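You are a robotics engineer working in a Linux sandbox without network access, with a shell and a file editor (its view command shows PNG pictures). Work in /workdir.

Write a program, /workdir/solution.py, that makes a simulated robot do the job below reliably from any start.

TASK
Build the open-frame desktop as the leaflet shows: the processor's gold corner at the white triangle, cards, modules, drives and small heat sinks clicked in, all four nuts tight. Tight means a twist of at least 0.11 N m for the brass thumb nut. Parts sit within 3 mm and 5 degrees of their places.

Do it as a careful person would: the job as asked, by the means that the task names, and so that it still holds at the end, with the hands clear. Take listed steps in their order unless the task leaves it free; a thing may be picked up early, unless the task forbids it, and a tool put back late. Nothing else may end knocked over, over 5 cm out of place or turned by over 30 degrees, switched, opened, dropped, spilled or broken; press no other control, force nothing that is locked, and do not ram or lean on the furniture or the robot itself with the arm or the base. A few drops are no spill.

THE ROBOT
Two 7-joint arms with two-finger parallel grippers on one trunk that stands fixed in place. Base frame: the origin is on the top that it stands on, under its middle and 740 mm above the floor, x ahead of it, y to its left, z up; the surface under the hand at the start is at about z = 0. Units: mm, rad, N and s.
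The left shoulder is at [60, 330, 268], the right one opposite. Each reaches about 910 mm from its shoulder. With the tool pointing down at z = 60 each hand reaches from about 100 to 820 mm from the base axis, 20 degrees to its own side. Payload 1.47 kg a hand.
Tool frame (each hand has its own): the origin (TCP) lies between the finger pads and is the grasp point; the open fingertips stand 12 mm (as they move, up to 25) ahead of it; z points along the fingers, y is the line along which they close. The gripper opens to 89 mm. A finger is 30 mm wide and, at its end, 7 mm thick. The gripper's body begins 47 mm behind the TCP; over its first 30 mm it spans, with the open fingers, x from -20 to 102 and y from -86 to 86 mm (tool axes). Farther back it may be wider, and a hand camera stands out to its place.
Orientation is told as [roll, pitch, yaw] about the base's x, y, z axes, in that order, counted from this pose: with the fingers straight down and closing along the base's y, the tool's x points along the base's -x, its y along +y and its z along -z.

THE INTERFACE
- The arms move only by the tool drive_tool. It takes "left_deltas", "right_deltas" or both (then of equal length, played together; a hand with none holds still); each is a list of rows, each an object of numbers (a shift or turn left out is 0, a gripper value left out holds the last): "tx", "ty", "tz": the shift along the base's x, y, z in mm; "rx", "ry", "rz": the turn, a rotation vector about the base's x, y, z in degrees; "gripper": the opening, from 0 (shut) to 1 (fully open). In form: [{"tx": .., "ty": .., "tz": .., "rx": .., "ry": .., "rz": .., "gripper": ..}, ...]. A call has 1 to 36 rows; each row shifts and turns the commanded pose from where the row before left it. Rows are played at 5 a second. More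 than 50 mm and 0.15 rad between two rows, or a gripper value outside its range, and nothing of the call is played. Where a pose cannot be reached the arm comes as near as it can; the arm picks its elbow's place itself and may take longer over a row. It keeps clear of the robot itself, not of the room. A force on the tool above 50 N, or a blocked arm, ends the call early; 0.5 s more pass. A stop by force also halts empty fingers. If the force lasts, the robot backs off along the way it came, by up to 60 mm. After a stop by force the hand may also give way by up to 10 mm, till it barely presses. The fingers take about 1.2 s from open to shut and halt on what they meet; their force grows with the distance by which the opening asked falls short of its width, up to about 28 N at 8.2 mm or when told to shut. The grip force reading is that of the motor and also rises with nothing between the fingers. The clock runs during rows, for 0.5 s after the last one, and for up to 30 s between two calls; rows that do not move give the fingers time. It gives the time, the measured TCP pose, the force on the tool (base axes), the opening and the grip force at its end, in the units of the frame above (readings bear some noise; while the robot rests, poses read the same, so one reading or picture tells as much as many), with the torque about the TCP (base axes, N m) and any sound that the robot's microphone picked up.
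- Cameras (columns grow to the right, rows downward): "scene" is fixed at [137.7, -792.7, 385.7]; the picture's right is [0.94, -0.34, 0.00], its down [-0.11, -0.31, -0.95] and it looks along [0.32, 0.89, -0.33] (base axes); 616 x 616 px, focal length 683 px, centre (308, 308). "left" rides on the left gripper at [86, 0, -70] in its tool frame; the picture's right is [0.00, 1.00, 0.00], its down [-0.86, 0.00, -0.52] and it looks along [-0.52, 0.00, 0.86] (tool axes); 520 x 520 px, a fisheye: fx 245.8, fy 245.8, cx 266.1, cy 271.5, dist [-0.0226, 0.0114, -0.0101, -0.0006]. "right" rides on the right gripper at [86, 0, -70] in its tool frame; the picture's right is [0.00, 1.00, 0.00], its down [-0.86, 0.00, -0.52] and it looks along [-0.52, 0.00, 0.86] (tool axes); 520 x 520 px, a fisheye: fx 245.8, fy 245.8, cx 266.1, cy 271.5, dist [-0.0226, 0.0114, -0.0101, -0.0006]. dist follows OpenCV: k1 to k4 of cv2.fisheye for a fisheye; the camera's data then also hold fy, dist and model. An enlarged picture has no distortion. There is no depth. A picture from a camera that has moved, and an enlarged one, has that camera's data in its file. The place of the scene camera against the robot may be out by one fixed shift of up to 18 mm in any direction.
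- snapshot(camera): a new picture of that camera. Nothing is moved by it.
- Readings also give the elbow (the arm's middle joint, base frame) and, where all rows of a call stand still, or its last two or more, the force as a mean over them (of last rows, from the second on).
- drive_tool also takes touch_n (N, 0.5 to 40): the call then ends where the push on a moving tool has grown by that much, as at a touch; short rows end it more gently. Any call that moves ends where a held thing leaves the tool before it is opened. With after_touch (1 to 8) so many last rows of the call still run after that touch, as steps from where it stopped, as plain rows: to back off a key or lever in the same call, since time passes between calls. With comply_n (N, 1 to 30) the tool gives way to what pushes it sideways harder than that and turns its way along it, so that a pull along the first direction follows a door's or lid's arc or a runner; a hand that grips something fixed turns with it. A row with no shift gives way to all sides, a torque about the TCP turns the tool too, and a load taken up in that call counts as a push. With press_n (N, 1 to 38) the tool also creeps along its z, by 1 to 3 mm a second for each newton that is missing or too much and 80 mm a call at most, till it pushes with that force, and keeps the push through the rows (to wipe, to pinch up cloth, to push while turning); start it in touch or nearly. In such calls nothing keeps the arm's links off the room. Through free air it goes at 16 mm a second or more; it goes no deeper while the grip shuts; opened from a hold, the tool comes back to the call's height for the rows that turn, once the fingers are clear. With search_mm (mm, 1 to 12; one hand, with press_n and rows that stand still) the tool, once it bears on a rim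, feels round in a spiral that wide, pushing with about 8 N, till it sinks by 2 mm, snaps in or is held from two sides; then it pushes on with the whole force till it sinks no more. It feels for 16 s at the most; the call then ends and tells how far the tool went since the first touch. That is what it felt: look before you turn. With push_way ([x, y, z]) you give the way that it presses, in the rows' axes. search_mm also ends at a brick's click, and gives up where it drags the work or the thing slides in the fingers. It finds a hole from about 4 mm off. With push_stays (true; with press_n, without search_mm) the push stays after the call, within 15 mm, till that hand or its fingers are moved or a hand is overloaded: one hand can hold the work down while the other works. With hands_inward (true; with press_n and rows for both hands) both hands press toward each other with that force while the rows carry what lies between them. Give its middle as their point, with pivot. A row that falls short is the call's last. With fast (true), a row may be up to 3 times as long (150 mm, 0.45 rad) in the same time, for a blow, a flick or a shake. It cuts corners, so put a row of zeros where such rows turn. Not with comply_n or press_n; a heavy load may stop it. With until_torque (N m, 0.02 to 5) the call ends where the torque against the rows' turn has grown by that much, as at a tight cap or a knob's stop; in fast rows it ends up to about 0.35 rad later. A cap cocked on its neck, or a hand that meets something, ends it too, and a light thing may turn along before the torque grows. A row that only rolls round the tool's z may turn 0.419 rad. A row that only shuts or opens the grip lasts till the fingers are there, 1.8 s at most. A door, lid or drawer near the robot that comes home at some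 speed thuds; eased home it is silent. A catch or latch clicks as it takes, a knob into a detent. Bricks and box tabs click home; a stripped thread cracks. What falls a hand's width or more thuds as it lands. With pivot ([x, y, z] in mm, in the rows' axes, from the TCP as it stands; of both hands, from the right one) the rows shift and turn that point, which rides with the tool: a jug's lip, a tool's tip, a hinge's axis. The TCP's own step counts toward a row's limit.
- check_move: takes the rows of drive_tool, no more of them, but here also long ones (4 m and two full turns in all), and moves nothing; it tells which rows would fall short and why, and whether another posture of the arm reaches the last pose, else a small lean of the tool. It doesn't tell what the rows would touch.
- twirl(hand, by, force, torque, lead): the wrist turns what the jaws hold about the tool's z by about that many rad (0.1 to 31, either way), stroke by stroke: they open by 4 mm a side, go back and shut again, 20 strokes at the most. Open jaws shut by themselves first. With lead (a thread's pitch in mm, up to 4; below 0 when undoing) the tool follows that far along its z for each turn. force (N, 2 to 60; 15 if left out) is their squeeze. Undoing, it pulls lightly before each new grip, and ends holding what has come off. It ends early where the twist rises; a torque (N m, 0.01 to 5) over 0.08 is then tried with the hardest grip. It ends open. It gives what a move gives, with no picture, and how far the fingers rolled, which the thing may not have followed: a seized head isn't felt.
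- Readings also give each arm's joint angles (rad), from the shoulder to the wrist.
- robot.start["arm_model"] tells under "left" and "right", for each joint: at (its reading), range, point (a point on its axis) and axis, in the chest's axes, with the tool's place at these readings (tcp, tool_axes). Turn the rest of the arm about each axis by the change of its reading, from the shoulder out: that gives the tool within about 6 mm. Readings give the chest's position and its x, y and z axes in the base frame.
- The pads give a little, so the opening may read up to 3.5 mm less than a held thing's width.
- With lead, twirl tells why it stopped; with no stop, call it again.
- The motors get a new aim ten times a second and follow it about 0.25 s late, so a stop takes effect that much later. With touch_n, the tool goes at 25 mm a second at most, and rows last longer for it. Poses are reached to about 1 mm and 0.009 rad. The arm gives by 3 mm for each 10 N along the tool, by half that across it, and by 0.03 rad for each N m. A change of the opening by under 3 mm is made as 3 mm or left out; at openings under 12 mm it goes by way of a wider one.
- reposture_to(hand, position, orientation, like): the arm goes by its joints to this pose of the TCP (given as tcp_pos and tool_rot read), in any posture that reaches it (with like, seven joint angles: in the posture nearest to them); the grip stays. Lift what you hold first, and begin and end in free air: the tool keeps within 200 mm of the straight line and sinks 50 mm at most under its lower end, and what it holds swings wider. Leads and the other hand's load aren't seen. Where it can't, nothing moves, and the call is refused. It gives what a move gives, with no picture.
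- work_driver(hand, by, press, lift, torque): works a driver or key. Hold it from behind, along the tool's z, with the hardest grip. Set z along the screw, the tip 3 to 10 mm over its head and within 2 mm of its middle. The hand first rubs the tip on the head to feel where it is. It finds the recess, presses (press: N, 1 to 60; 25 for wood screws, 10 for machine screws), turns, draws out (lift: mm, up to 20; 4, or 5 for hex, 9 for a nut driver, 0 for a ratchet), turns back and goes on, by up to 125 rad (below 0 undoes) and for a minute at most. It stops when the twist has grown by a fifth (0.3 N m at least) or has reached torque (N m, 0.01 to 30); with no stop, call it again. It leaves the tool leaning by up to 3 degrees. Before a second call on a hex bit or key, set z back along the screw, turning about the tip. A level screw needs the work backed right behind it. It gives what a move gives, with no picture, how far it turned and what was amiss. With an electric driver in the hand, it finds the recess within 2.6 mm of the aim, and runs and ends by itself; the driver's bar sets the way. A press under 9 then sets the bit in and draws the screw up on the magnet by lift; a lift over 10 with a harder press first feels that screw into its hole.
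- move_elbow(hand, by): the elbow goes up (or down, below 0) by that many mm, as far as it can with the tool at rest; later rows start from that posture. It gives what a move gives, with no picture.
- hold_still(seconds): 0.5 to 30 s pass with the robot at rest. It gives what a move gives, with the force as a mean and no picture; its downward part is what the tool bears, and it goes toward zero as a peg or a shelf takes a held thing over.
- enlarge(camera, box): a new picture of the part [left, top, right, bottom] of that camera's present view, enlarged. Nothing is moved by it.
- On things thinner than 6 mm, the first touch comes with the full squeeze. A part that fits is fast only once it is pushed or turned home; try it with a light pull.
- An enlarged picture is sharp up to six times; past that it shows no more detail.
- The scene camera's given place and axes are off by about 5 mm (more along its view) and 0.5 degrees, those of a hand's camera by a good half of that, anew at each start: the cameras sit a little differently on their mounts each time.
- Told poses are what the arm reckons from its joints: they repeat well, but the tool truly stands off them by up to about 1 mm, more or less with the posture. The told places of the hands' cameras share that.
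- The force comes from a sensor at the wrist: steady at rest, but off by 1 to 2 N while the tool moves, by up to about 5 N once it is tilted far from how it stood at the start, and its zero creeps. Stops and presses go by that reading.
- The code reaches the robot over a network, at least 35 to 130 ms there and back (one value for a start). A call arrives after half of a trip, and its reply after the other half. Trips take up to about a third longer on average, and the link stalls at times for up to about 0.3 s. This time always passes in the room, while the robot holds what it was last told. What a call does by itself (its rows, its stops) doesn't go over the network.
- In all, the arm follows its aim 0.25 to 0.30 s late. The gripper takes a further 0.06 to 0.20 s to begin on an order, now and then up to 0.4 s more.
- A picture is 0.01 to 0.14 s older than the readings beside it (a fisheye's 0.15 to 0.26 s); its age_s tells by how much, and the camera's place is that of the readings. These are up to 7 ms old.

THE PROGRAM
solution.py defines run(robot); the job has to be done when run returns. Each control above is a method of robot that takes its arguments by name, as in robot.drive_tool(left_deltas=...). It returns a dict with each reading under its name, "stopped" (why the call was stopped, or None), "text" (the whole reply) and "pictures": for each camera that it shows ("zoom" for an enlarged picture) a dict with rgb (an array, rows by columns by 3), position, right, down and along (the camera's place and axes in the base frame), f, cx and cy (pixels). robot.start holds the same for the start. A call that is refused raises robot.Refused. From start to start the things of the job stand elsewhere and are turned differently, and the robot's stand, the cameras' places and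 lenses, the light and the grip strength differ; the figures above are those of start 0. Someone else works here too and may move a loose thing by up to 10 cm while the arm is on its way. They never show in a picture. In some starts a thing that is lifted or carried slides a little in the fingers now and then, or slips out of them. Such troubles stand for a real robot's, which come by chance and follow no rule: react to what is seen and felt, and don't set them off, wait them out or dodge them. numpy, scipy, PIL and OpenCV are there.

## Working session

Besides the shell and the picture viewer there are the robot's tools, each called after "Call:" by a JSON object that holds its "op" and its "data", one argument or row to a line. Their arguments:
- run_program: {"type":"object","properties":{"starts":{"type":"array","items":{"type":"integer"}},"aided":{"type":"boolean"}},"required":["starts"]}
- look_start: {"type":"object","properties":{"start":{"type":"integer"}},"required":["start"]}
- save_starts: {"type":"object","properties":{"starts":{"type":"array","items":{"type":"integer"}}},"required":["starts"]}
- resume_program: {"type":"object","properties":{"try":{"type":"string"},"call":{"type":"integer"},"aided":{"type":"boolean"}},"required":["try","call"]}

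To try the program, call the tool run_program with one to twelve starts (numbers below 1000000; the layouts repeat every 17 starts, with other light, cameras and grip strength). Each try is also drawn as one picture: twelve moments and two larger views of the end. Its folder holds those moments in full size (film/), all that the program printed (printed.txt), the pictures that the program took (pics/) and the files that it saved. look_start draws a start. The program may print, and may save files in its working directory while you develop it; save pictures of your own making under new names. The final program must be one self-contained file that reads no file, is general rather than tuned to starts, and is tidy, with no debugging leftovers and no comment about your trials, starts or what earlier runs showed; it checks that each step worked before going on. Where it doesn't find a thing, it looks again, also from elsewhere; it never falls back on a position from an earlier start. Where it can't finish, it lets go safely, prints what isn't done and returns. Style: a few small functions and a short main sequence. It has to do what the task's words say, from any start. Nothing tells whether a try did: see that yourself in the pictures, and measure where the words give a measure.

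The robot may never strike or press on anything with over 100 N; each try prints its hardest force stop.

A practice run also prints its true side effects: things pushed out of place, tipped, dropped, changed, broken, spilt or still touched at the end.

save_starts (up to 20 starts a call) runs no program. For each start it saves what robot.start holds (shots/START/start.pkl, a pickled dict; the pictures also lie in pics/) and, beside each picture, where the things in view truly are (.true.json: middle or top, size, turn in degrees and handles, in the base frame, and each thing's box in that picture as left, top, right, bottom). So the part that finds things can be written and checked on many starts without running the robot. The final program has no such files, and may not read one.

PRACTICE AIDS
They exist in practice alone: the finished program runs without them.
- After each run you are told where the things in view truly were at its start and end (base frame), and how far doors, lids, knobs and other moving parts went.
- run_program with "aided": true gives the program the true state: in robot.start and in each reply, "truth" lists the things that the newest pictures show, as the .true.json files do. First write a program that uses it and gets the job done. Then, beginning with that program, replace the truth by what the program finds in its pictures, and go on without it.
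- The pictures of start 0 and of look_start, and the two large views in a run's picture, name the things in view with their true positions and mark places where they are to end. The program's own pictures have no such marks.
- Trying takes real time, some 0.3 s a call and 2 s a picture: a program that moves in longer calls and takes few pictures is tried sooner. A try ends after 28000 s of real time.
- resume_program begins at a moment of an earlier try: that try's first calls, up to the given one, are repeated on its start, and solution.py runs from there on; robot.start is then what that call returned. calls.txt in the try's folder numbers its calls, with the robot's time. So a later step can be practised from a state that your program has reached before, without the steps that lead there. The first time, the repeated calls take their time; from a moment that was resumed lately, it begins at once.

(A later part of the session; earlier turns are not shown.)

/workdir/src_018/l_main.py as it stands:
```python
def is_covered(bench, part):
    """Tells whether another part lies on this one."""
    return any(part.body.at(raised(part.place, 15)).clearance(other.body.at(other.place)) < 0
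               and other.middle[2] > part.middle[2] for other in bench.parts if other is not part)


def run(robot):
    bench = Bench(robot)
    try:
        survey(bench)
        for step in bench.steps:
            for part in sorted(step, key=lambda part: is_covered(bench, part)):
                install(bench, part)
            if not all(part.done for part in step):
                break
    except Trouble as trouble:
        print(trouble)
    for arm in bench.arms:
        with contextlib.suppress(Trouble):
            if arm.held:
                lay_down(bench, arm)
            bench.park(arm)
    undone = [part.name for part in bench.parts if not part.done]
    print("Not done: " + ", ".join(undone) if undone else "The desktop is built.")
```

```bash
cd /workdir; python3 lg.py 022_start39 13 -v | grep -v "^STATE\|^follow" | cut -c1-175 | sed -n '8,60p'; python3 lg.py 022_start39 13 -v | grep -v "^STATE\|^follow" | cut -c1-175 | grep -A48 "choose coin cell left" | tail -44
```

```text
  141 t238 drive r 12x{tx: 4.68,ty: 0.35,tz: -44.75} {touch_n: 5} -> [516.7,-42.2,46.2] F [0.7,0.6,-0.3] g 10.8 
  142 t240 drive r 1x{gripper: 0.0} {} -> [516.2,-41.6,46.4] F [0.4,0.7,-0.3] g 3.1 
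  143 t241 drive r 5x{tx: -0.17,ty: 0.25,tz: 22.38,rx: 0.08,ry: -0.2,rz: 0.1} {touch_n: np.float64(4.4395481858276815)} -> [516.4,-41.6,69.2] F [0.4,0.8,-0.1] g 3.1 
  144 t242 drive r 3x{tz: 38.0} {} -> [515.9,-41.9,106.8] F [0.7,0.7,-0.6] g 3.1 
choose coin cell right [(4.1,[0.0,0.0,39.0],[0.0,0.0,-1.0],0.0)] (0.0s)
  fit check_frame #148 q0.54 d [-0.8,0.07,0.67] [-0.2,-0.4,0.0] f800 err 
  149 t250 drive r 7x{tx: -1.05,ty: 0.19,tz: -32.39,rx: -0.18,ry: -0.38} {touch_n: 4} -> [200.4,368.2,76.3] F [0.6,0.3,-0.1] g 3.1 
  fit check_frame #151 q0.53 d [-0.12,0.3,0.43] [0.0,-0.1,0.0] f662 err 
  152 t253 drive r 3x{tx: -0.11,ty: 0.36,tz: -4.76,rx: -0.01,ry: -0.09,rz: -0.03} {touch_n: 4} -> [200.5,368.1,72.4] F [0.6,0.3,-0.1] g 3.1 
HEIGHT feel [0.1,0.6,9.5]
  153 t255 drive r 8x{tz: -17.53} {touch_n: 4} -> [200.8,367.8,62.2] F [1.0,0.4,1.2] g 3.1 {'stopped': ' touch'}
HEIGHT feel [0.4,0.9,-0.7]
  154 t256 drive r 1x{tz: -2.0} {} -> [200.8,367.8,62.2] F [0.6,-0.7,3.4] g 3.1 
  155 t257 drive r 1x{tx: -0.04,ty: -0.11,tz: -2.55} {} -> [200.7,368.1,62.2] F [0.5,-1.6,6.0] g 3.1 
  156 t258 drive r 1x{tx: 0.02,ty: -0.41,tz: -3.2} {} -> [200.7,368.2,62.2] F [0.7,-3.7,10.5] g 3.1 
  157 t258 drive r 1x{tx: 0.04,ty: -0.69,tz: -4.0} {} -> [200.7,368.1,62.2] F [0.2,-5.0,14.7] g 3.1 
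  158 t259 drive r 1x{tx: -0.01,ty: -0.75,tz: -4.0} {} -> [200.7,368.1,62.2] F [-1.0,-7.2,19.4] g 3.1 
  159 t260 drive r 1x{tx: -0.13,ty: -0.97,tz: -3.12} {} -> [200.7,368.1,62.1] F [-0.5,-7.7,23.1] g 3.1 
  160 t261 drive r 1x{tx: -0.08,ty: -1.0,tz: -1.64} {} -> [200.7,368.0,62.1] F [-1.1,-6.7,24.0] g 3.1 
  161 t262 drive r 1x{tx: -0.14,ty: -0.85,tz: -1.28} {} -> [200.7,368.0,62.1] F [-0.5,-6.0,24.5] g 3.1 
  162 t263 drive r 1x{tx: -0.08,ty: -0.78,tz: -1.08} {} -> [200.7,367.9,61.9] F [-0.1,-3.7,25.2] g 3.1 
  163 t263 drive r 1x{tx: -0.04,ty: -0.48,tz: -0.8} {} -> [200.7,367.9,61.8] F [0.0,-3.5,25.3] g 3.1 
  164 t264 drive r 1x{tx: -0.03,ty: -0.46,tz: -0.76} {} -> [200.9,368.0,61.6] F [-0.5,-2.2,25.6] g 3.1 
  165 t265 drive r 1x{tx: -0.22,ty: -0.4,tz: -0.64} {} -> [200.9,367.8,61.6] F [0.1,-1.6,25.8] g 3.1 
  166 t267 drive r 5x{tx: 0.81,ty: 6.9,tz: 24.47,rx: 1.56,ry: -0.33} {} -> [200.7,367.5,61.5] F [0.7,0.5,0.5] g 3.1 
HEIGHT set_ [-0.2,1.1,-1.4]
  167 t268 drive r 1x{gripper: 0.12} {} -> [200.7,367.5,61.4] F [0.6,0.4,0.1] g 10.8 
  168 t269 drive r 4x{tx: -1.05,ty: -1.7,tz: 64.78,rx: -0.17,ry: -0.12} {} -> [199.4,366.6,127.4] F [0.4,0.0,-0.4] g 10.8 
  169 t271 drive r 1x{gripper: 0.0} {} -> [199.3,366.6,126.8] F [0.6,0.3,0.0] g 0.0 
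  fit check_frame #173 q0.26 d [0.74,-1.28,0.0] [0.0,0.0,0.1] f760 err 
  174 t278 drive r 4x{tx: 0.5,ty: -1.43,tz: -28.04,rx: -0.02,rz: 0.1} {touch_n: 4} -> [200.3,366.3,77.4] F [0.4,0.6,0.3] g 0.0 
  175 t280 drive r 11x{tz: -26.0} {touch_n: 4} -> [200.3,367.1,67.6] F [0.3,0.3,0.3] g 0.0 {'stopped': ' touch'}
  176 t281 drive r 1x{tz: -2.0} {} -> [200.0,366.7,67.5] F [0.4,0.6,2.7] g 0.0 
  177 t282 drive r 1x{tx: 0.22,ty: 0.31,tz: -2.6} {} -> [200.4,367.6,67.5] F [0.3,0.4,5.4] g 0.0 
  178 t283 drive r 1x{tx: -0.07,ty: -0.34,tz: -3.27} {} -> [200.4,367.7,67.2] F [-0.5,-2.3,10.4] g 0.0 
  179 t284 drive r 1x{tx: -0.15,ty: -0.68,tz: -4.0} {} -> [200.4,367.8,67.2] F [-0.2,-3.3,14.1] g 0.0 
  180 t285 drive r 1x{tx: -0.12,ty: -0.85,tz: -4.0} {} -> [200.4,367.8,67.1] F [-1.3,-5.0,19.1] g 0.0 
  181 t285 drive r 1x{tx: -0.23,ty: -1.0,tz: -4.0} {} -> [200.5,367.7,67.0] F [-1.2,-3.8,23.2] g 0.0 
  182 t286 drive r 1x{tx: -0.29,ty: -0.83,tz: -4.0} {} -> [200.5,367.7,66.9] F [-1.1,-6.3,28.0] g 0.0 
  183 t287 drive r 1x{tx: -0.28,ty: -1.0,tz: -4.0} {} -> [200.5,367.7,66.8] F [-1.2,-6.8,32.4] g 0.0 
  184 t288 drive r 1x{tx: -0.29,ty: -1.0,tz: -3.96} {} -> [200.4,367.7,66.8] F [-1.2,-8.5,37.3] g 0.0 
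  185 t289 drive r 1x{tx: -0.22,ty: -1.0,tz: -2.0} {} -> [200.5,367.6,66.8] F [-2.3,-8.4,39.6] g 0.0 
  186 t290 drive r 1x{tx: -0.4,ty: -1.0,tz: -1.08} {} -> [200.4,367.6,66.7] F [-1.4,-7.7,40.6] g 0.0 
  187 t290 drive r 1x{tx: -0.24,ty: -1.0,tz: -0.68} {} -> [200.4,367.4,66.7] F [-1.3,-5.4,40.3] g 0.0 
  188 t291 drive r 1x{tx: -0.23,ty: -0.78,tz: -0.8} {} -> [200.2,367.4,66.7] F [-0.4,-3.8,40.7] g 0.0 
  189 t292 drive r 1x{ty: -0.62,tz: -0.64} {} -> [200.1,367.3,66.7] F [-0.6,-1.4,40.0] g 0.0 
  190 t293 drive r 1x{tx: 0.05,ty: -0.31,tz: -0.92} {} -> [200.1,367.3,66.7] F [-0.7,-2.6,41.4] g 0.0 
  191 t295 drive r 7x{tx: 2.05,ty: 10.3,tz: 37.06,rx: 2.28,ry: -0.04,rz: 0.07} {} -> [200.2,367.3,67.5] F [0.7,0.9,2.2] g 0.0 
  192 t296 drive r 4x{tx: 0.23,ty: -0.6,tz: 38.84,rx: -2.38,ry: 0.27,rz: 0.24} {} -> [200.6,365.8,105.3] F [0.2,0.5,-0.6] g 0.0 
press_home PRESSED False (27.6s)
  193 t297 drive r 1x{gripper: 0.12} {} -> [200.5,365.9,105.2] F [0.6,0.4,-0.2] g 10.8 
  fit check_frame #196 q0.55 d [-0.64,1.0,0.07] [0.0,-0.1,-0.1] f767 err 
  197 t303 drive r 9x{tx: 5.31,ty: 1.4,tz: -40.65,rx: -0.55,ry: 11.92,rz: -0.11} {touch_n: 5} -> [204.9,366.3,70.0] F [0.0,0.2,0.0] g 10.8 
HEIGHT feel [0.2,0.1,8.9]
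  567 t838 drive l 8x{tz: -16.93} {touch_n: 4} -> [209.9,367.3,71.2] F [-0.4,-0.1,0.3] g 3.1 {'stopped': ' touch'}
HEIGHT feel [0.0,0.2,7.4]
  568 t848 drive l 5x{} {press_n: 10,push_way: [0,0,-1],search_mm: 2.5} -> [212.3,367.8,61.0] F [-0.2,0.1,0.8] g 3.1 {'stopped': ' it sank and bears again,or is held from two 
     TEXT left joints allow a turn about the tool's z of: [3.84,-2.967] | the left tool went since the first touch: [2.4,0.4,-10.2] | stopped in row 5 (left hand): it sank and
HEIGHT feel [-0.7,2.3,-2.7]
  569 t849 drive l 3x{tz: -5.29} {touch_n: 4} -> [212.3,367.8,61.0] F [-0.3,0.1,0.4] g 3.1 {'stopped': ' touch'}
HEIGHT feel [-0.7,2.4,-2.7]
  570 t850 drive l 1x{tz: -2.0} {} -> [212.4,367.8,61.0] F [-2.3,-0.3,6.6] g 3.1 
  571 t850 drive l 1x{tx: -0.27,ty: -0.04,tz: -3.55} {} -> [213.0,368.1,60.7] F [-5.2,-0.2,16.0] g 3.1 
  572 t851 drive l 1x{tx: -0.98,ty: -0.24,tz: -4.0} {} -> [213.4,368.1,59.5] F [-5.7,-0.8,24.2] g 3.1 
  573 t852 drive l 1x{tx: -1.0,ty: -0.3,tz: -0.88} {} -> [213.4,367.9,59.1] F [-4.9,1.9,25.0] g 3.1 
  574 t853 drive l 2x{tx: 3.35,ty: 0.68,tz: 8.53,rx: 0.21,ry: 0.3} {} -> [213.3,368.0,59.1] F [0.0,-0.1,0.2] g 3.1 
HEIGHT set_ [-0.8,3.4,-4.6]
  575 t854 drive l 1x{gripper: 0.12} {} -> [213.3,367.9,59.1] F [-0.1,0.2,-0.1] g 10.8 
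  576 t856 drive l 4x{tx: 17.5,ty: 0.08,tz: 62.57,rx: 0.16,ry: 0.12} {} -> [231.1,367.6,121.6] F [-0.5,0.1,-0.1] g 10.8 
  577 t858 drive r 1x{gripper: 0.0} {} -> [307.6,-330.3,620.4] F [0.9,0.3,-0.3] g 0.0 
  fit check_frame #582 q0.29 d [-1.56,-0.57,-0.37] [0.1,-0.1,-0.2] f745 err 
  583 t869 drive r 4x{tx: -1.17,ty: -0.3,tz: -28.38,rx: 0.09,ry: -0.13,rz: -0.2} {touch_n: 4} -> [200.2,366.5,78.1] F [0.8,0.4,0.4] g 0.0 
  584 t871 drive r 11x{tz: -26.0} {touch_n: 4} -> [200.6,367.0,67.5] F [1.2,0.1,1.0] g 0.0 {'stopped': ' touch'}
  585 t872 drive r 1x{tz: -2.0} {} -> [200.5,367.6,67.5] F [1.2,-0.1,3.0] g 0.0 
  586 t873 drive r 1x{tx: 0.07,ty: -0.44,tz: -2.5} {} -> [200.5,367.3,67.4] F [1.0,0.1,5.4] g 0.0 
  587 t874 drive r 1x{tx: 0.05,ty: -0.21,tz: -3.1} {} -> [200.5,367.7,67.4] F [0.3,-1.4,9.0] g 0.0 
  588 t874 drive r 1x{tx: -0.02,ty: -0.64,tz: -4.0} {} -> [200.6,368.1,67.2] F [-0.1,-2.6,13.5] g 0.0 
  589 t875 drive r 1x{tx: -0.13,ty: -1.0,tz: -4.0} {} -> [200.5,368.0,67.1] F [-0.1,-1.9,17.1] g 0.0 
  590 t876 drive r 1x{tx: -0.06,ty: -0.9,tz: -4.0} {} -> [200.5,368.0,67.1] F [-0.9,-6.1,22.5] g 0.0 
  591 t877 drive r 1x{tx: -0.14,ty: -1.0,tz: -4.0} {} -> [200.5,367.8,67.0] F [-1.1,-7.0,26.8] g 0.0 
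  592 t878 drive r 1x{tx: -0.16,ty: -1.0,tz: -4.0} {} -> [200.5,367.7,67.0] F [-1.3,-6.8,31.1] g 0.0 
  593 t878 drive r 1x{tx: -0.18,ty: -1.0,tz: -4.0} {} -> [200.4,367.5,66.8] F [-2.3,-11.1,36.8] g 0.0 
  594 t879 drive r 1x{tx: -0.21,ty: -1.0,tz: -2.48} {} -> [200.4,367.4,66.8] F [-2.1,-10.0,38.0] g 0.0 
  595 t880 drive r 1x{tx: -0.19,ty: -1.0,tz: -2.0} {} -> [200.4,367.4,66.8] F [-1.5,-9.8,39.9] g 0.0 
  596 t881 drive r 1x{tx: -0.13,ty: -1.0,tz: -1.24} {} -> [200.4,367.2,66.8] F [-1.4,-8.1,41.3] g 0.0 
  597 t882 drive r 1x{tx: -0.12,ty: -0.96,tz: -0.68} {} -> [200.4,367.2,66.8] F [-2.1,-6.3,41.1] g 0.0 
  598 t883 drive r 1x{tx: -0.19,ty: -0.78,tz: -0.76} {} -> [200.4,366.9,67.5] F [0.8,-0.6,2.6] g 0.0 {'stopped': ' the arm was blocked; the commanded pose is now the mea'} J [
  599 t884 drive r 1x{tx: 0.1,tz: -2.4} {} -> [200.4,367.8,67.4] F [0.6,-1.1,4.6] g 0.0 
  600 t885 drive r 1x{tx: 0.08,ty: -0.68,tz: -2.9} {} -> [200.4,367.7,67.3] F [0.4,-1.2,7.7] g 0.0 
  601 t886 drive r 1x{tx: 0.06,ty: -0.62,tz: -3.67} {} -> [200.4,367.6,67.2] F [-0.4,-2.1,11.1] g 0.0 
  602 t886 drive r 1x{tx: -0.02,ty: -0.64,tz: -4.0} {} -> [200.4,367.6,67.1] F [-1.3,-6.1,16.7] g 0.0 
  603 t888 drive r 3x{tx: -0.22,ty: 2.64,tz: 12.57,rx: 0.46,ry: -0.03,rz: 0.11} {} -> [200.4,367.7,67.5] F [0.9,-0.8,2.8] g 0.0 
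  604 t889 drive r 4x{tx: 0.15,ty: -1.02,tz: 38.25,rx: -2.97,ry: 0.13,rz: -0.37} {} -> [199.7,366.8,103.6] F [1.0,0.2,-0.1] g 0.0 
press_home PRESSED False (33.1s)
  605 t890 drive r 1x{gripper: 0.12} {} -> [200.1,367.1,105.1] F [0.9,0.2,0.1] g 10.8 
  fit check_frame #608 q0.52 d [-0.83,0.86,0.65] [-0.1,-0.1,0.0] f768 err 
  609 t897 drive r 9x{tx: 5.03,ty: 1.28,tz: -40.4,rx: -0.66,ry: 11.9,rz: -0.06} {touch_n: 5} -> [205.7,365.8,62.4] F [1.2,0.9,0.9] g 10.8 
```

```bash
cd /workdir; python3 lg.py 022_start42 13 -v | grep -v "^STATE\|^follow" | cut -c1-175 | sed -n '3,62p'; grep "twirl" runs/022_start44/dev.txt | cut -c1-250 | sed -n '1,2p;14,30p'
```

```text
search coin cell r22 q0.44 at [582.7,-36.4,17.5] up [0.0,0.1,0.99] err [-0.3,0.6,-0.5] (0.3s)
choose coin cell left [(3.2,[0.0,-8.0,39.0],[0.0,0.26,-0.97],4.2)] (0.2s)
  143 t250 drive l 1x{gripper: 0.13} {} -> [307.8,330.0,620.6] F [-0.1,-0.1,-0.2] g 10.8 
  fit take #148 q0.55 d [0.33,-1.39,0.11] [-0.1,0.0,-0.1] f1478 err [0.0,-0.8,-0.4]
  149 t260 drive l 2x{tx: 7.36,ty: -2.65,tz: -18.57,rx: -0.09,ry: 0.02,rz: -0.05} {} -> [556.9,-32.2,88.0] F [0.0,0.1,-0.4] g 10.8 
  150 t263 drive l 12x{tx: 15.76,ty: -3.22,tz: -42.03} {touch_n: 5} -> [572.5,-36.1,46.1] F [-0.1,0.2,-0.3] g 10.8 
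  151 t265 drive l 1x{gripper: 0.0} {} -> [572.5,-35.9,45.9] F [0.2,0.6,-0.3] g 3.2 
  152 t266 drive l 5x{tx: 0.05,ty: -0.21,tz: 22.2,rx: 0.22} {touch_n: np.float64(4.539548185827681)} -> [572.3,-36.7,68.5] F [-0.1,-0.1,-0.4] g 0.0 {'stopped': ' the held thin
SAY coin cell: the coin cell slipped out of the fingers
  156 t276 drive l 1x{gripper: 1.0} {} -> [150.4,519.1,312.4] F [0.0,-0.5,-0.2] g 88.8 
  truth [(201,[585.0,-38.0,18.0],61)]
search coin cell r600 q0.62 at [585.5,-40.8,17.8] up [0.02,-0.19,0.98] err [0.5,-2.8,-0.2] (5.8s)
  truth [(210,[585.0,-38.0,18.0],61)]
search coin cell r22 q0.59 at [583.7,-37.6,17.9] up [0.0,0.1,0.99] err [-1.3,0.4,-0.1] (4.2s)
choose coin cell left [(3.2,[0.0,1.0,40.0],[0.0,0.5,-0.87],4.8)] (0.8s)
  212 t358 drive l 1x{gripper: 0.13} {} -> [307.1,330.2,620.8] F [0.1,-0.3,-0.4] g 10.8 
  fit take #217 q0.74 d [-0.45,-1.07,0.22] [-0.3,0.1,0.0] f1480 err [-1.7,-0.7,0.2]
  218 t366 drive l 2x{tx: 11.15,ty: -2.9,tz: -15.97,rx: -0.34,ry: 0.07,rz: 0.04} {} -> [555.4,-32.8,85.2] F [0.1,-0.2,-0.5] g 10.8 
  219 t370 drive l 12x{tx: 25.9,ty: -5.17,tz: -36.44} {touch_n: 5} -> [581.2,-37.7,48.5] F [0.1,0.0,-0.7] g 10.8 
  220 t371 drive l 1x{gripper: 0.0} {} -> [581.6,-37.3,49.4] F [0.9,0.5,1.6] g 3.2 
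  221 t373 drive l 5x{tx: 0.54,ty: 0.77,tz: 22.82,rx: -0.07,ry: 0.19,rz: 0.22} {touch_n: np.float64(6.539548185827682)} -> [582.0,-36.7,71.6] F [0.1,0.0,-0.5] g 3.2 
  222 t374 drive l 3x{tz: 38.0} {} -> [581.4,-36.3,109.8] F [0.1,0.0,-0.4] g 3.2 
choose coin cell left [(4.2,[0.0,1.0,40.0],[0.0,0.5,-0.87],0.0)] (0.1s)
  fit check_frame #226 q0.53 d [1.07,0.0,0.53] [-0.1,-0.1,0.1] f863 err 
  227 t383 drive l 7x{tx: 0.85,ty: -0.03,tz: -31.76,rx: -0.07,ry: -0.09,rz: 0.07} {touch_n: 4} -> [310.8,362.7,75.7] F [0.0,0.0,-0.3] g 3.2 
  fit check_frame #229 q0.53 d [0.21,0.08,0.21] [0.0,0.0,0.0] f711 err 
  230 t385 drive l 3x{tx: 0.23,ty: 0.1,tz: -4.8,rx: 0.01,ry: -0.05,rz: -0.02} {touch_n: 4} -> [310.8,362.6,70.6] F [0.0,0.0,-0.4] g 3.2 
HEIGHT feel [-0.1,-0.7,9.3]
  231 t387 drive l 8x{tz: -17.28} {touch_n: 4} -> [311.3,363.0,60.2] F [0.0,0.3,0.4] g 3.2 {'stopped': ' touch'}
HEIGHT feel [-0.5,-0.2,-1.1]
  232 t388 drive l 1x{tz: -2.0} {} -> [311.5,363.1,60.1] F [-2.1,0.0,5.7] g 3.2 
  233 t389 drive l 1x{tx: -0.35,ty: -0.1,tz: -3.33} {} -> [312.9,363.2,59.7] F [-2.3,0.2,10.6] g 3.2 
  234 t390 drive l 1x{tx: -1.0,ty: -0.15,tz: -4.0} {} -> [313.4,362.9,58.9] F [-1.9,0.1,16.9] g 3.2 
  235 t390 drive l 1x{tx: -1.0,ty: 0.05,tz: -3.8} {} -> [314.0,362.7,56.3] F [-1.7,-1.0,21.0] g 3.2 
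  236 t392 drive l 2x{tx: 5.05,ty: -0.1,tz: 9.22,rx: 0.1,ry: -0.29} {} -> [313.8,362.4,56.3] F [-1.1,3.3,0.6] g 3.2 
HEIGHT set_ [-0.1,2.4,-5.1]
  237 t393 drive l 1x{gripper: 0.13} {} -> [314.2,361.9,56.3] F [0.0,-0.1,-0.1] g 10.8 
  238 t394 drive l 4x{tx: -0.24,ty: -0.52,tz: 65.0,rx: -0.35,ry: -0.1} {} -> [313.4,361.8,121.4] F [0.1,-0.3,-0.4] g 10.8 
  239 t395 drive l 1x{gripper: 0.0} {} -> [313.4,361.8,121.6] F [0.1,0.2,-0.6] g 0.0 
  fit check_frame #242 q0.22 d [-0.06,0.02,0.14] [-0.1,-0.1,0.1] f783 err 
  243 t401 drive l 4x{tx: -0.34,ty: -0.04,tz: -28.2,rx: -0.1,ry: -0.07,rz: 0.09} {touch_n: 4} -> [295.3,363.2,78.4] F [0.3,-0.1,-0.3] g 0.0 
  244 t403 drive l 11x{tz: -26.0} {touch_n: 4} -> [295.9,363.2,67.8] F [0.0,-0.1,0.6] g 0.0 {'stopped': ' touch'}
  245 t404 drive l 1x{tz: -2.0} {} -> [295.9,362.9,67.7] F [-0.2,-0.2,4.3] g 0.0 
  246 t405 drive l 1x{tx: -0.02,ty: 0.2,tz: -2.92} {} -> [298.1,363.6,67.7] F [0.1,-0.2,10.5] g 0.0 
  247 t406 drive l 1x{tx: -1.0,ty: -0.29,tz: -4.0} {} -> [298.7,364.0,67.3] F [-2.1,-1.0,19.7] g 0.0 
  248 t406 drive l 1x{tx: -1.0,ty: -0.65,tz: -4.0} {} -> [298.7,363.9,67.2] F [-4.8,-0.6,27.7] g 0.0 
  249 t407 drive l 1x{tx: -1.0,ty: -0.54,tz: -4.0} {} -> [298.6,363.6,67.0] F [-7.2,1.4,37.1] g 0.0 
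  250 t408 drive l 1x{tx: -1.0,ty: -0.13,tz: -2.2} {} -> [298.7,363.6,67.0] F [-8.7,-1.3,42.2] g 0.0 
  251 t409 drive l 4x{tx: 6.82,ty: 1.81,tz: 18.33,rx: -0.14,ry: -0.8,rz: 0.34} {} -> [298.5,364.0,67.8] F [0.2,-0.2,2.2] g 0.0 
  252 t411 drive l 4x{tx: -3.66,ty: -0.22,tz: 39.62,rx: -0.14,ry: 0.81} {} -> [293.9,363.7,106.2] F [0.4,0.1,-0.5] g 0.0 
press_home PRESSED False (17.6s)
  253 t412 drive l 1x{gripper: 0.12} {} -> [294.0,363.7,106.5] F [0.4,-0.1,-0.4] g 10.8 
  fit check_frame #256 q0.55 d [0.09,-0.01,0.28] [0.1,0.0,-0.1] f783 err 
  257 t418 drive l 9x{tx: 6.11,ty: -0.23,tz: -40.14,rx: 0.7,ry: 11.95,rz: -0.12} {touch_n: 5} -> [301.5,363.5,63.1] F [0.2,0.0,-0.1] g 10.8 
  258 t419 drive l 1x{gripper: 0.0} {} -> [301.5,363.4,63.0] F [0.3,0.0,0.0] g 3.2 
  259 t422 drive l 4x{tx: -11.58,ty: 0.6,tz: 3.94,rx: -1.24,ry: -23.97,rz: 0.03} {touch_n: 8} -> [290.0,364.2,66.3] F [0.0,0.3,-0.5] g 3.2 
  260 t424 drive l 3x{tz: -5.0} {touch_n: 4} -> [290.3,364.3,62.9] F [0.2,-0.2,0.2] g 3.2 {'stopped': ' touch'}
  261 t424 drive l 1x{tz: -2.0} {} -> [290.3,364.4,62.9] F [-2.9,-0.4,7.5] g 3.2 
  262 t425 drive l 1x{tx: -0.31,ty: -0.09,tz: -3.83} {} -> [290.9,364.2,62.6] F [-4.0,-1.4,18.8] g 3.2 
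  263 t426 drive l 1x{tx: -0.84,ty: -0.05,tz: -4.0} {} -> [291.4,364.5,61.2] F [-2.7,-2.8,24.9] g 3.2 
  237 t398 twirl l  {hand: left, by: 2.6179938779914944, lead: 0.7, torque: 0.16} -> [270.1, 94.3, 102.1] F [0.3, -0.1, 0.2] g 27.5 {'fingers rolled': 2.618, 'strokes': 2} J [0.86, -0.3, -0.01, 2.75, -0.02, 0.7, -1.29] E [36.0, 359.0, 563.0]
  239 t411 twirl l  {hand: left, by: 2.6179938779914944, lead: 0.7, torque: 0.16} -> [270.8, 93.1, 101.6] F [0.2, 0.0, -0.1] g 27.5 {'fingers rolled': 2.618, 'strokes': 2} J [0.79, -0.3, 0.06, 2.75, 0.02, 0.69, -1.32] E [32.0, 354.0, 563.0]
  263 t570 twirl l  {hand: left, by: 2.6179938779914944, lead: 0.7, torque: 0.16} -> [271.3, 95.3, 99.8] F [0.5, 0.0, -0.1] g 27.5 {'fingers rolled': 2.618, 'strokes': 2} J [0.74, -0.3, 0.11, 2.76, 0.03, 0.69, -1.34] E [29.0, 350.0, 563.0]
  265 t584 twirl l  {hand: left, by: 2.6179938779914944, lead: 0.7, torque: 0.16} -> [270.6, 94.1, 99.9] F [0.6, -0.1, 0.0] g 27.5 {'fingers rolled': 2.618, 'strokes': 2} J [0.74, -0.3, 0.11, 2.76, 0.04, 0.68, -1.33] E [29.0, 351.0, 563.0]
  267 t597 twirl l  {hand: left, by: 2.6179938779914944, lead: 0.7, torque: 0.16} -> [271.5, 95.7, 100.5] F [0.4, -0.2, 0.2] g 27.5 {'fingers rolled': 2.618, 'strokes': 2} J [0.74, -0.3, 0.11, 2.75, 0.04, 0.69, -1.34] E [29.0, 351.0, 563.0]
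  269 t610 twirl l  {hand: left, by: 2.6179938779914944, lead: 0.7, torque: 0.16} -> [271.1, 94.8, 98.6] F [0.3, 0.0, -0.1] g 27.5 {'fingers rolled': 2.618, 'strokes': 2} J [0.74, -0.29, 0.12, 2.75, 0.03, 0.68, -1.33] E [30.0, 349.0, 564.0]
  271 t624 twirl l  {hand: left, by: 2.6179938779914944, lead: 0.7, torque: 0.16} -> [270.8, 94.0, 98.5] F [0.5, -0.1, 0.0] g 27.5 {'fingers rolled': 2.618, 'strokes': 2} J [0.74, -0.3, 0.12, 2.76, 0.03, 0.68, -1.33] E [30.0, 349.0, 564.0]
  273 t637 twirl l  {hand: left, by: 2.6179938779914944, lead: 0.7, torque: 0.16} -> [270.8, 95.1, 98.2] F [0.4, -0.2, -0.1] g 27.5 {'fingers rolled': 2.618, 'strokes': 2} J [0.74, -0.3, 0.11, 2.76, 0.04, 0.68, -1.34] E [30.0, 350.0, 564.0]
  275 t658 twirl l  {hand: left, by: 2.6179938779914944, lead: 0.7, torque: 0.16} -> [270.2, 93.1, 97.7] F [0.3, -0.1, -0.1] g 27.5 {'stopped': 'the twist at the wrist rose to the torque asked for', 'fingers rolled': 1.85, 'strokes': 3} J [0.5, -0.3,
```

```bash
cd /workdir; ls; wc -l src/*.py; cat src/k_work.py src/l_main.py
```

```text
G.pkl
G_COOLER.pkl
G_DRIVE.pkl
G_FAN.pkl
G_FLASH.pkl
G_GRAPHICS.pkl
G_MEMORY.pkl
G_NETWORK.pkl
G_POWER.pkl
G_PROCESSOR.pkl
G_REGULATOR_SINK.pkl
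__pycache__
ba.py
ba0.0.pkl
ba0.5.pkl
build.py
core.py
data
dev.py
dev.txt
devlog.py
e1.py
e2.py
e3.py
e4.py
e5.py
ed.py
exp.py
exp_all.py
exp_coin.py
exp_drop.py
exp_sub.py
kin0.py
lg.py
lib0.py
mounts.pkl
o1.txt
o2.txt
off.py
ov.py
pc.py
pics
runs
shots
solution.py
src
src_018
src_019
start0
t.py
t1.py
t10.py
t11.py
t12.py
t13.py
t14.py
t15.py
t16.py
t2.py
t3.py
t4.py
t5.py
t6.py
t7.py
t8.py
t9.py
tab.py
util.py
v
   153 src/a_geometry.py
   106 src/b_shapes.py
   459 src/c_vision.py
   114 src/d_arm.py
   192 src/e_robot.py
   101 src/f_models.py
   243 src/g_parts.py
    62 src/h_bench.py
   180 src/i_find.py
    96 src/j_plan.py
   330 src/k_work.py
    25 src/l_main.py
  2061 total
# ---------------------------------------------------------------- handling parts

def measure(thing, view, spread, wide, others, axes=np.eye(4), stretch=0.0, rivals=()):
    """A thing's pose and quality of fit in one view."""
    def fitted(guess, leeway):
        return fit(thing.shape, guess, [view], np.array(leeway), others, axes, stretch=stretch)

    return refit(fitted, thing.place, spread, wide, rivals)


def take(bench, arm, part, grip, joints):
    """Closes the hand on a part that lies ready or that the other hand shows. Gives the force on the empty hand."""
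    width, expected = grip.widths[0], part.place
    arm.open_to(width + 2 * SLACK)
    try:
        arm.travel(joints, bench.scene(arm))
    except Trouble:
        part.shun(arm, grip)
        raise
    others = bench.sights(part) + [(hand_shape(round(arm.other.gap)), arm.other.place)]
    height, tilt = (1.5, 0.015) if arm.other.held or part.strayed else (0.4, 0.005)
    yaw = 0.005 if part.base in bench.racks else 0.03
    place, quality = measure(part, arm.look_at(part.outline(8)), [1.5, 1.5, height, tilt, tilt, yaw],
                             [4, 4, 2 * height, 0.04, 0.04, 3 * yaw], others, stretch=part.stretch)
    part.put(place, part.base)
    if quality < 0.1 or not part.is_near(expected, 7, 0.3):
        raise Trouble(f"the {part.name} is no longer where it was")

    def pinched(short):
        return part.body.at(place).clearance(between_fingers(width).at(backed(tool, short))) < 0

    tool = place @ grip.tools[0]
    near, idle = arm.slide(backed(tool, 45), speed=80), arm.force
    if not (near and arm.slide(tool if pinched(4.5) else backed(tool, -1.2), speed=20, touch_n=5)):
        arm.slide(backed(arm.place, 0.5))
    short = placed(inv(arm.place), tool[:3, 3])[2]
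    if pinched(short + 1.5):
        arm.open_to(0)
        if max(0.25, width - 4) < arm.gap < width + 4.5:
            arm.held, arm.held_gap, part.tried = part, arm.gap, []
            part.put(backed(arm.place, -short) @ inv(grip.tools[0]), arm)
            return idle
    part.shun(arm, grip)
    withdraw(arm, max(width, arm.gap - SLACK))
    raise Trouble(f"the fingers missed the {part.name}")


def withdraw(arm, width):
    """Opens the hand and takes it back."""
    arm.held = None
    arm.open_to(width + 2 * SLACK)
    arm.slide(backed(arm.place, APPROACH), speed=100)


def check_hold(bench, arm):
    """Measures how the part sits in the hand, where it may have slid or turned. Tells whether that is about as it was."""
    part, expected, closing = arm.held, arm.held.place, arm.place[:3, 1]
    if part.hidden_by(arm):
        return True
    pads, down = pose(placed(arm.place, (fingertip(arm.gap) - 8) * Z)), closing[2] * closing - Z
    slid = np.array([pads @ pose(way * down, turn * closing) @ inv(pads) @ expected
                     for way, turn in itertools.product((0, 6, 12, 18, 24), (-0.2, 0, 0.2))])
    rivals = [*slid[part.body.at(slid).clearance(between_fingers(arm.gap).at(arm.place)) < 0], *(expected @ turn for turn in part.lookalikes)]
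    view = arm.look_at(part.outline(8))
    place, quality = measure(part, view, [0.7, 0.3, 1.2, 0.008, 0.015, 0.008], [4, 0.4, 4, 0.012, 0.12, 0.012],
                             bench.sights(part), arm.place, part.stretch, rivals)
    if quality > 0.1:
        part.put(part.marked(place, view), arm)
    return part.is_near(expected, 6, 0.15)


def check_frame(bench, arm, seat):
    """Measures where the frame stands, by the camera that is to guide the hand. Tells whether it showed there clearly."""
    frame = bench.frame
    points = frame.shape.edges[0]
    view = arm.look_at(placed(frame.place, points[np.linalg.norm(points - seat[:3, 3], axis=1) < 75]), 115)
    place, quality = measure(frame, view, [1.2, 1.2, 0.6, 0.003, 0.003, 0.005], [4, 4, 0.6, 0.003, 0.003, 0.02], bench.sights(frame))
    frame.put(place)
    return quality > 0.16


def is_in_seat(bench, part):
    return any(part.is_near(raised(bench.frame.place @ seat, 2), 4, 0.3) for seat in part.seats)


def pick(bench, part):
    """Finds the part and lifts it. Tells whether it did, or else the part holds fast in its seat."""
    locate(bench, part)
    part.tried.append(part.middle)
    arm, (grip, *_) = choose(bench, part, [(arm, at_pick(bench, arm, part, part.grips)[0]) for arm in bench.arms])
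    usable_grip, joints = at_pick(bench, arm, part, grip)
    if np.isinf(usable_grip.costs[0]):
        raise Trouble(f"the {part.name} is out of reach")
    in_seat = is_in_seat(bench, part)
    on_rack = min(part.body.at(part.place).clearance(rack.body.at(rack.place)) for rack in bench.racks) < 2
    pull = 1.7 + part.shape.radius / 60 if on_rack else 4 if in_seat else 12
    bench.park(arm.other)
    idle, start = take(bench, arm, part, grip, joints[0])[2], arm.place
    if arm.slide(raised(start, 22), speed=25, touch_n=pull + 2.5 + max(0, arm.force[2] - idle)) and idle - arm.force[2] < pull:
        arm.slide(raised(start, LIFT), speed=80)
        return True
    arm.slide(start, speed=25, touch_n=10)
    part.put(part.place)
    part.shun(arm, grip)
    withdraw(arm, arm.gap)
    if not in_seat:
        raise Trouble(f"the {part.name} sticks")
    return False


def held_grip(arm):
    return Grips(inv(arm.held.local)[None], np.array([arm.gap + 1]), np.zeros(1))


def hand_over(bench, giver, grip):
    part = giver.held
    give_joints, take_joints = meeting(bench, giver, part, grip)
    bench.go(giver, give_joints)
    if check_hold(bench, giver):
        take(bench, giver.other, part, grip, take_joints)
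        withdraw(giver, giver.gap)


def regrip(bench, part):
    """Passes the part from hand to hand till it is held so that it can go in."""
    for _ in range(5):
        arm = part.base
        check_hold(bench, arm)
        _, (_, *onward) = choose(bench, part, [(arm, held_grip(arm))])
        if not onward:
            return
        hand_over(bench, arm, onward[0])
    raise Trouble(f"the {part.name} keeps changing hands")


def lay_down(bench, arm):
    """Puts what the hand holds on a free spot of the table."""
    hand, scene = arm.hand(), bench.scene(arm, parked=True)
    spots = pose(RNG.uniform((170, -350, 0), (480, 550, 0), (400, 3)))
    spots = spots[np.argsort(-Boxes.of([(-30, 30, -30, 30, 45, 50)]).at(spots).clearance(scene, 90).round())[:40]]
    reach = (hand.poses[:, 2, 3] + hand.extent()[:, 2]).max()
    tools = spots @ downward(reach * Z, RNG.uniform(-np.pi, np.pi, len(spots)))
    joints, found = arm.postures([raised(tools, 25), tools], hand, scene, 15)
    if not found.any():
        raise Trouble(f"there is no room to put the {arm.held.name} down")
    bench.go(arm, joints[found.argmax()])
    arm.lower(40)
    arm.lose()
    withdraw(arm, arm.gap + 20)


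# ---------------------------------------------------------------- setting parts in

def height_above(bench, part, seat):
    return part.middle[2] - placed(bench.frame.place @ seat, part.shape.middle)[2]


def offer(bench, arm, doubting=True):
    """Brings the held part just above its seat, and gives that seat."""
    part = arm.held
    costs, (seat,), (joints,) = at_seat(bench, arm, part, held_grip(arm))
    if np.isinf(costs[0]):
        raise Trouble(f"the {part.name} cannot be set in as it is held")
    bench.go(arm, joints)
    for height in (8, 3):
        if not check_hold(bench, arm):
            arm.slide(raised(arm.place, part.depth + HOVER - height_above(bench, part, seat)), speed=50)
            raise Trouble(f"the {part.name} has moved in the fingers")
        if not check_frame(bench, arm, seat) and doubting and height > 3:
            follow(bench, bench.frame, views_round(bench, bench.frame, 2))
            return offer(bench, arm, False)
        arm.slide(raised(bench.frame.place @ seat, part.depth + height) @ inv(part.local), speed=3 * height, touch_n=4)
    return seat


def feel_in(bench, arm, seat):
    """Lowers the held part into its seat. It feels for the mouth if it lands on the rim, and rocks if it jams there."""
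    part, clicks, mouth = arm.held, arm.clicks, raised(bench.frame.place @ seat, arm.held.depth)
    foot = np.r_[placed(mouth, part.shape.middle)[:2], bench.frame.place[2, 3] + part.seat[2, 3] + part.depth]
    for way in (None, 2.5, Z, arm.place[:3, 1], 4, Z):
        if np.ndim(way):
            arm.rock(foot, 1.6 * DEG * way)
        elif way:
            arm.feel_round(way)
        arm.lower(height_above(bench, part, seat) + 8)
        if arm.clicks > clicks or height_above(bench, part, seat) < part.entered:
            return
    if not part.hidden_by(arm):
        arm.slide(raised(arm.place, part.depth + HOVER - height_above(bench, part, seat)), speed=30)
        raise Trouble(f"the {part.name} does not go in")


def stand_over(bench, part, height, gap, cost_of):
    """Brings the nearest hand that can over the part's seat, fingers down. Gives it, and its pose with their tips at height."""
    tools = part.seat @ downward((height + fingertip(gap)) * Z, np.arange(0, 360, 15) * DEG)
    for arm in sorted(bench.arms, key=lambda arm: np.linalg.norm(arm.place[:3, 3] - part.middle)):
        scene, lowest = bench.scene(arm, part, parked=True), bench.frame.place @ tools
        joints, found = arm.postures([raised(lowest, 40), lowest], hand_boxes(gap), scene, 5)
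        costs = np.where(found & (hand_boxes(gap).at(lowest).clearance(scene) > 2), cost_of(arm, tools, joints), np.inf)
        if np.isfinite(costs.min()):
            arm.open_to(gap)
            bench.go(arm, joints[costs.argmin()])
            check_frame(bench, arm, part.seat)
            return arm, bench.frame.place @ tools[costs.argmin()]
    raise Trouble(f"no hand gets at the {part.name}")


def press_home(bench, part):
    """Presses on the part with shut fingertips that lie across it. Tells whether it clicked."""
    def cost_of(arm, tools, joints):
        crossing = np.abs(tools[:, 0, 0])
        return np.where(crossing > 0.6, np.abs(joints - arm.joints).max(1) - 3 * crossing, np.inf)

    arm, lowest = stand_over(bench, part, part.shape.high[2] - 3, 0, cost_of)
    clicks = arm.clicks
    if arm.slide(raised(lowest, 12), speed=40, touch_n=4) and not arm.lower(26):
        arm.slide(raised(lowest, 40), speed=60)
        return False
    arm.press(42)
    arm.slide(raised(lowest, 40), speed=60)
    return arm.clicks > clicks


def roll_home(bench, coin):
    """Rolls a coin cell that stands loose in its socket on by steps, and presses after each. Tells whether it clicked."""
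    def cost_of(arm, tools, joints):
        return np.where(np.abs(tools[:, 0, 1]) > 0.99, strain(joints), np.inf)

    arm, upright = stand_over(bench, coin, 13, 3 + 2 * SLACK, cost_of)
    before, after = (pose(coin.middle, way * 12 * DEG * upright[:3, 1]) @ pose(-coin.middle) @ upright for way in (-1, 1))
    clicks = arm.clicks
    for _ in range(22):
        if arm.clicks > clicks or not arm.slide(before, speed=25, touch_n=5):
            break
        arm.open_to(0)
        if not 2 < arm.gap < 5:
            break
        arm.slide(raised(after, 4), speed=25, touch_n=8)
        arm.lower(5)
        arm.press(30)
        arm.open_to(3 + 2 * SLACK)
    withdraw(arm, 3)
    return arm.clicks > clicks


def click_in(bench, part):
    """Makes a part click that stands in its seat. Tells whether it did."""
    return press_home(bench, part) or (roll_home if isinstance(part, Coin) else press_home)(bench, part)


def turn_nut(arm, nut, lowest, way):
    """Turns a nut by one stroke, in the middle of the wrist's range, where the elbow keeps still. Tells what stopped it."""
    height = max(0.5, 3.5 - nut.turned * nut.pitch / (2 * np.pi))
    if not arm.slide(raised(lowest, height) @ pose(turn=-way * nut.stroke / 2 * Z), speed=25, touch_n=5):
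        return "a touch"
    reply = arm.call("twirl", hand=arm.side, by=way * nut.stroke, lead=way * nut.pitch, torque=0.16)
    nut.turned += way * max(0.5, abs(reply.get("fingers rolled", 0)))
    return reply["stopped"] or ""


def screw_down(bench, nut):
    """Turns a nut down its stud, and tells whether it is tight. One that jams early is undone again."""
    arm, lowest = stand_over(bench, nut, 3.5, nut.width + 2 * SLACK, lambda arm, tools, joints: strain(joints) + np.abs(joints[:, 6]))
    stop = ""
    while nut.turned < 64 and (not stop or "too hard" in stop):
        stop = turn_nut(arm, nut, lowest, 1)
    jammed = "torque" in stop and nut.turned < 24
    while jammed and nut.turned > -3 and not turn_nut(arm, nut, lowest, -1):
        pass
    withdraw(arm, nut.width)
    return "torque" in stop and not jammed


def is_seated(bench, arm, part):
    """Tells whether the part shows at its place."""
    view, seat = arm.look_at(part.outline(8)), part.place
    place, quality = measure(part, view, [0.8, 0.8, 0.5, 0.008, 0.008, 0.01], [3, 3, 2, 0.08, 0.08, 0.06], bench.sights(part), stretch=part.stretch)
    part.put(part.marked(place, view))
    seated = quality > 0.15 and part.is_near(seat, 3, 4 * DEG)
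    part.put(seat, bench.frame)
    return seated


def set_in(bench, arm):
    """Sets the held part into its seat, makes it fast and lets go. Tells whether it is home."""
    part, clicks = arm.held, arm.clicks
    seat, width = offer(bench, arm), arm.gap
    feel_in(bench, arm, seat)
    if isinstance(part, Nut):
        arm.feel_round(2.5)
        part.turned = 0.0
    elif arm.clicks == clicks:
        arm.press(26 if part.clicks else 7)
    height, part.strayed = height_above(bench, part, seat), True
    part.put(bench.frame.place @ seat, bench.frame)
    withdraw(arm, width)
    if isinstance(part, Nut):
        return screw_down(bench, part)
    if part.clicks:
        return arm.clicks > clicks or click_in(bench, part)
    return height < 2.5 and is_seated(bench, arm, part)


def make_fast(bench, part):
    """Finishes a part that has caught in its seat by itself. Tells whether it is home."""
    part.put(part.place, bench.frame)
    if isinstance(part, Nut):
        return screw_down(bench, part)
    return part.clicks and (press_home(bench, part) or height_above(bench, part, part.seat) < 1.5)


def install(bench, part):
    """Gets a part into its place, taking it up again from wherever a failed attempt has left it."""
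    failures = 0
    for _ in range(9):
        try:
            if isinstance(part.base, Arm) or pick(bench, part):
                regrip(bench, part)
                part.done = set_in(bench, part.base)
            else:
                part.done = make_fast(bench, part)
            if part.done:
                return
            raise Trouble(f"the {part.name} is not home")
        except Trouble as trouble:
            print(f"{part.name}: {trouble}")
            failures = failures + 1 if isinstance(part.base, Arm) else 0
        if failures > 1:
            with contextlib.suppress(Trouble):
                lay_down(bench, part.base)
def is_blocked(bench, part):
    """Tells whether another part lies on this one, or no grip gets at it."""
    covered = any(part.body.at(raised(part.place, 15)).clearance(other.body.at(other.place)) < 0
                  and other.middle[2] > part.middle[2] for other in bench.parts if other is not part)
    return covered or all(np.isinf(at_pick(bench, arm, part, part.grips)[0].costs.min()) for arm in bench.arms)


def run(robot):
    bench = Bench(robot)
    try:
        survey(bench)
        for step in bench.steps:
            for part in sorted(step, key=lambda part: is_blocked(bench, part)):
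                install(bench, part)
            if not all(part.done for part in step):
                break
    except Trouble as trouble:
        print(trouble)
    for arm in bench.arms:
        with contextlib.suppress(Trouble):
            if arm.held:
                lay_down(bench, arm)
            bench.park(arm)
    undone = [part.name for part in bench.parts if not part.done]
    print("Not done: " + ", ".join(undone) if undone else "The desktop is built.")
```

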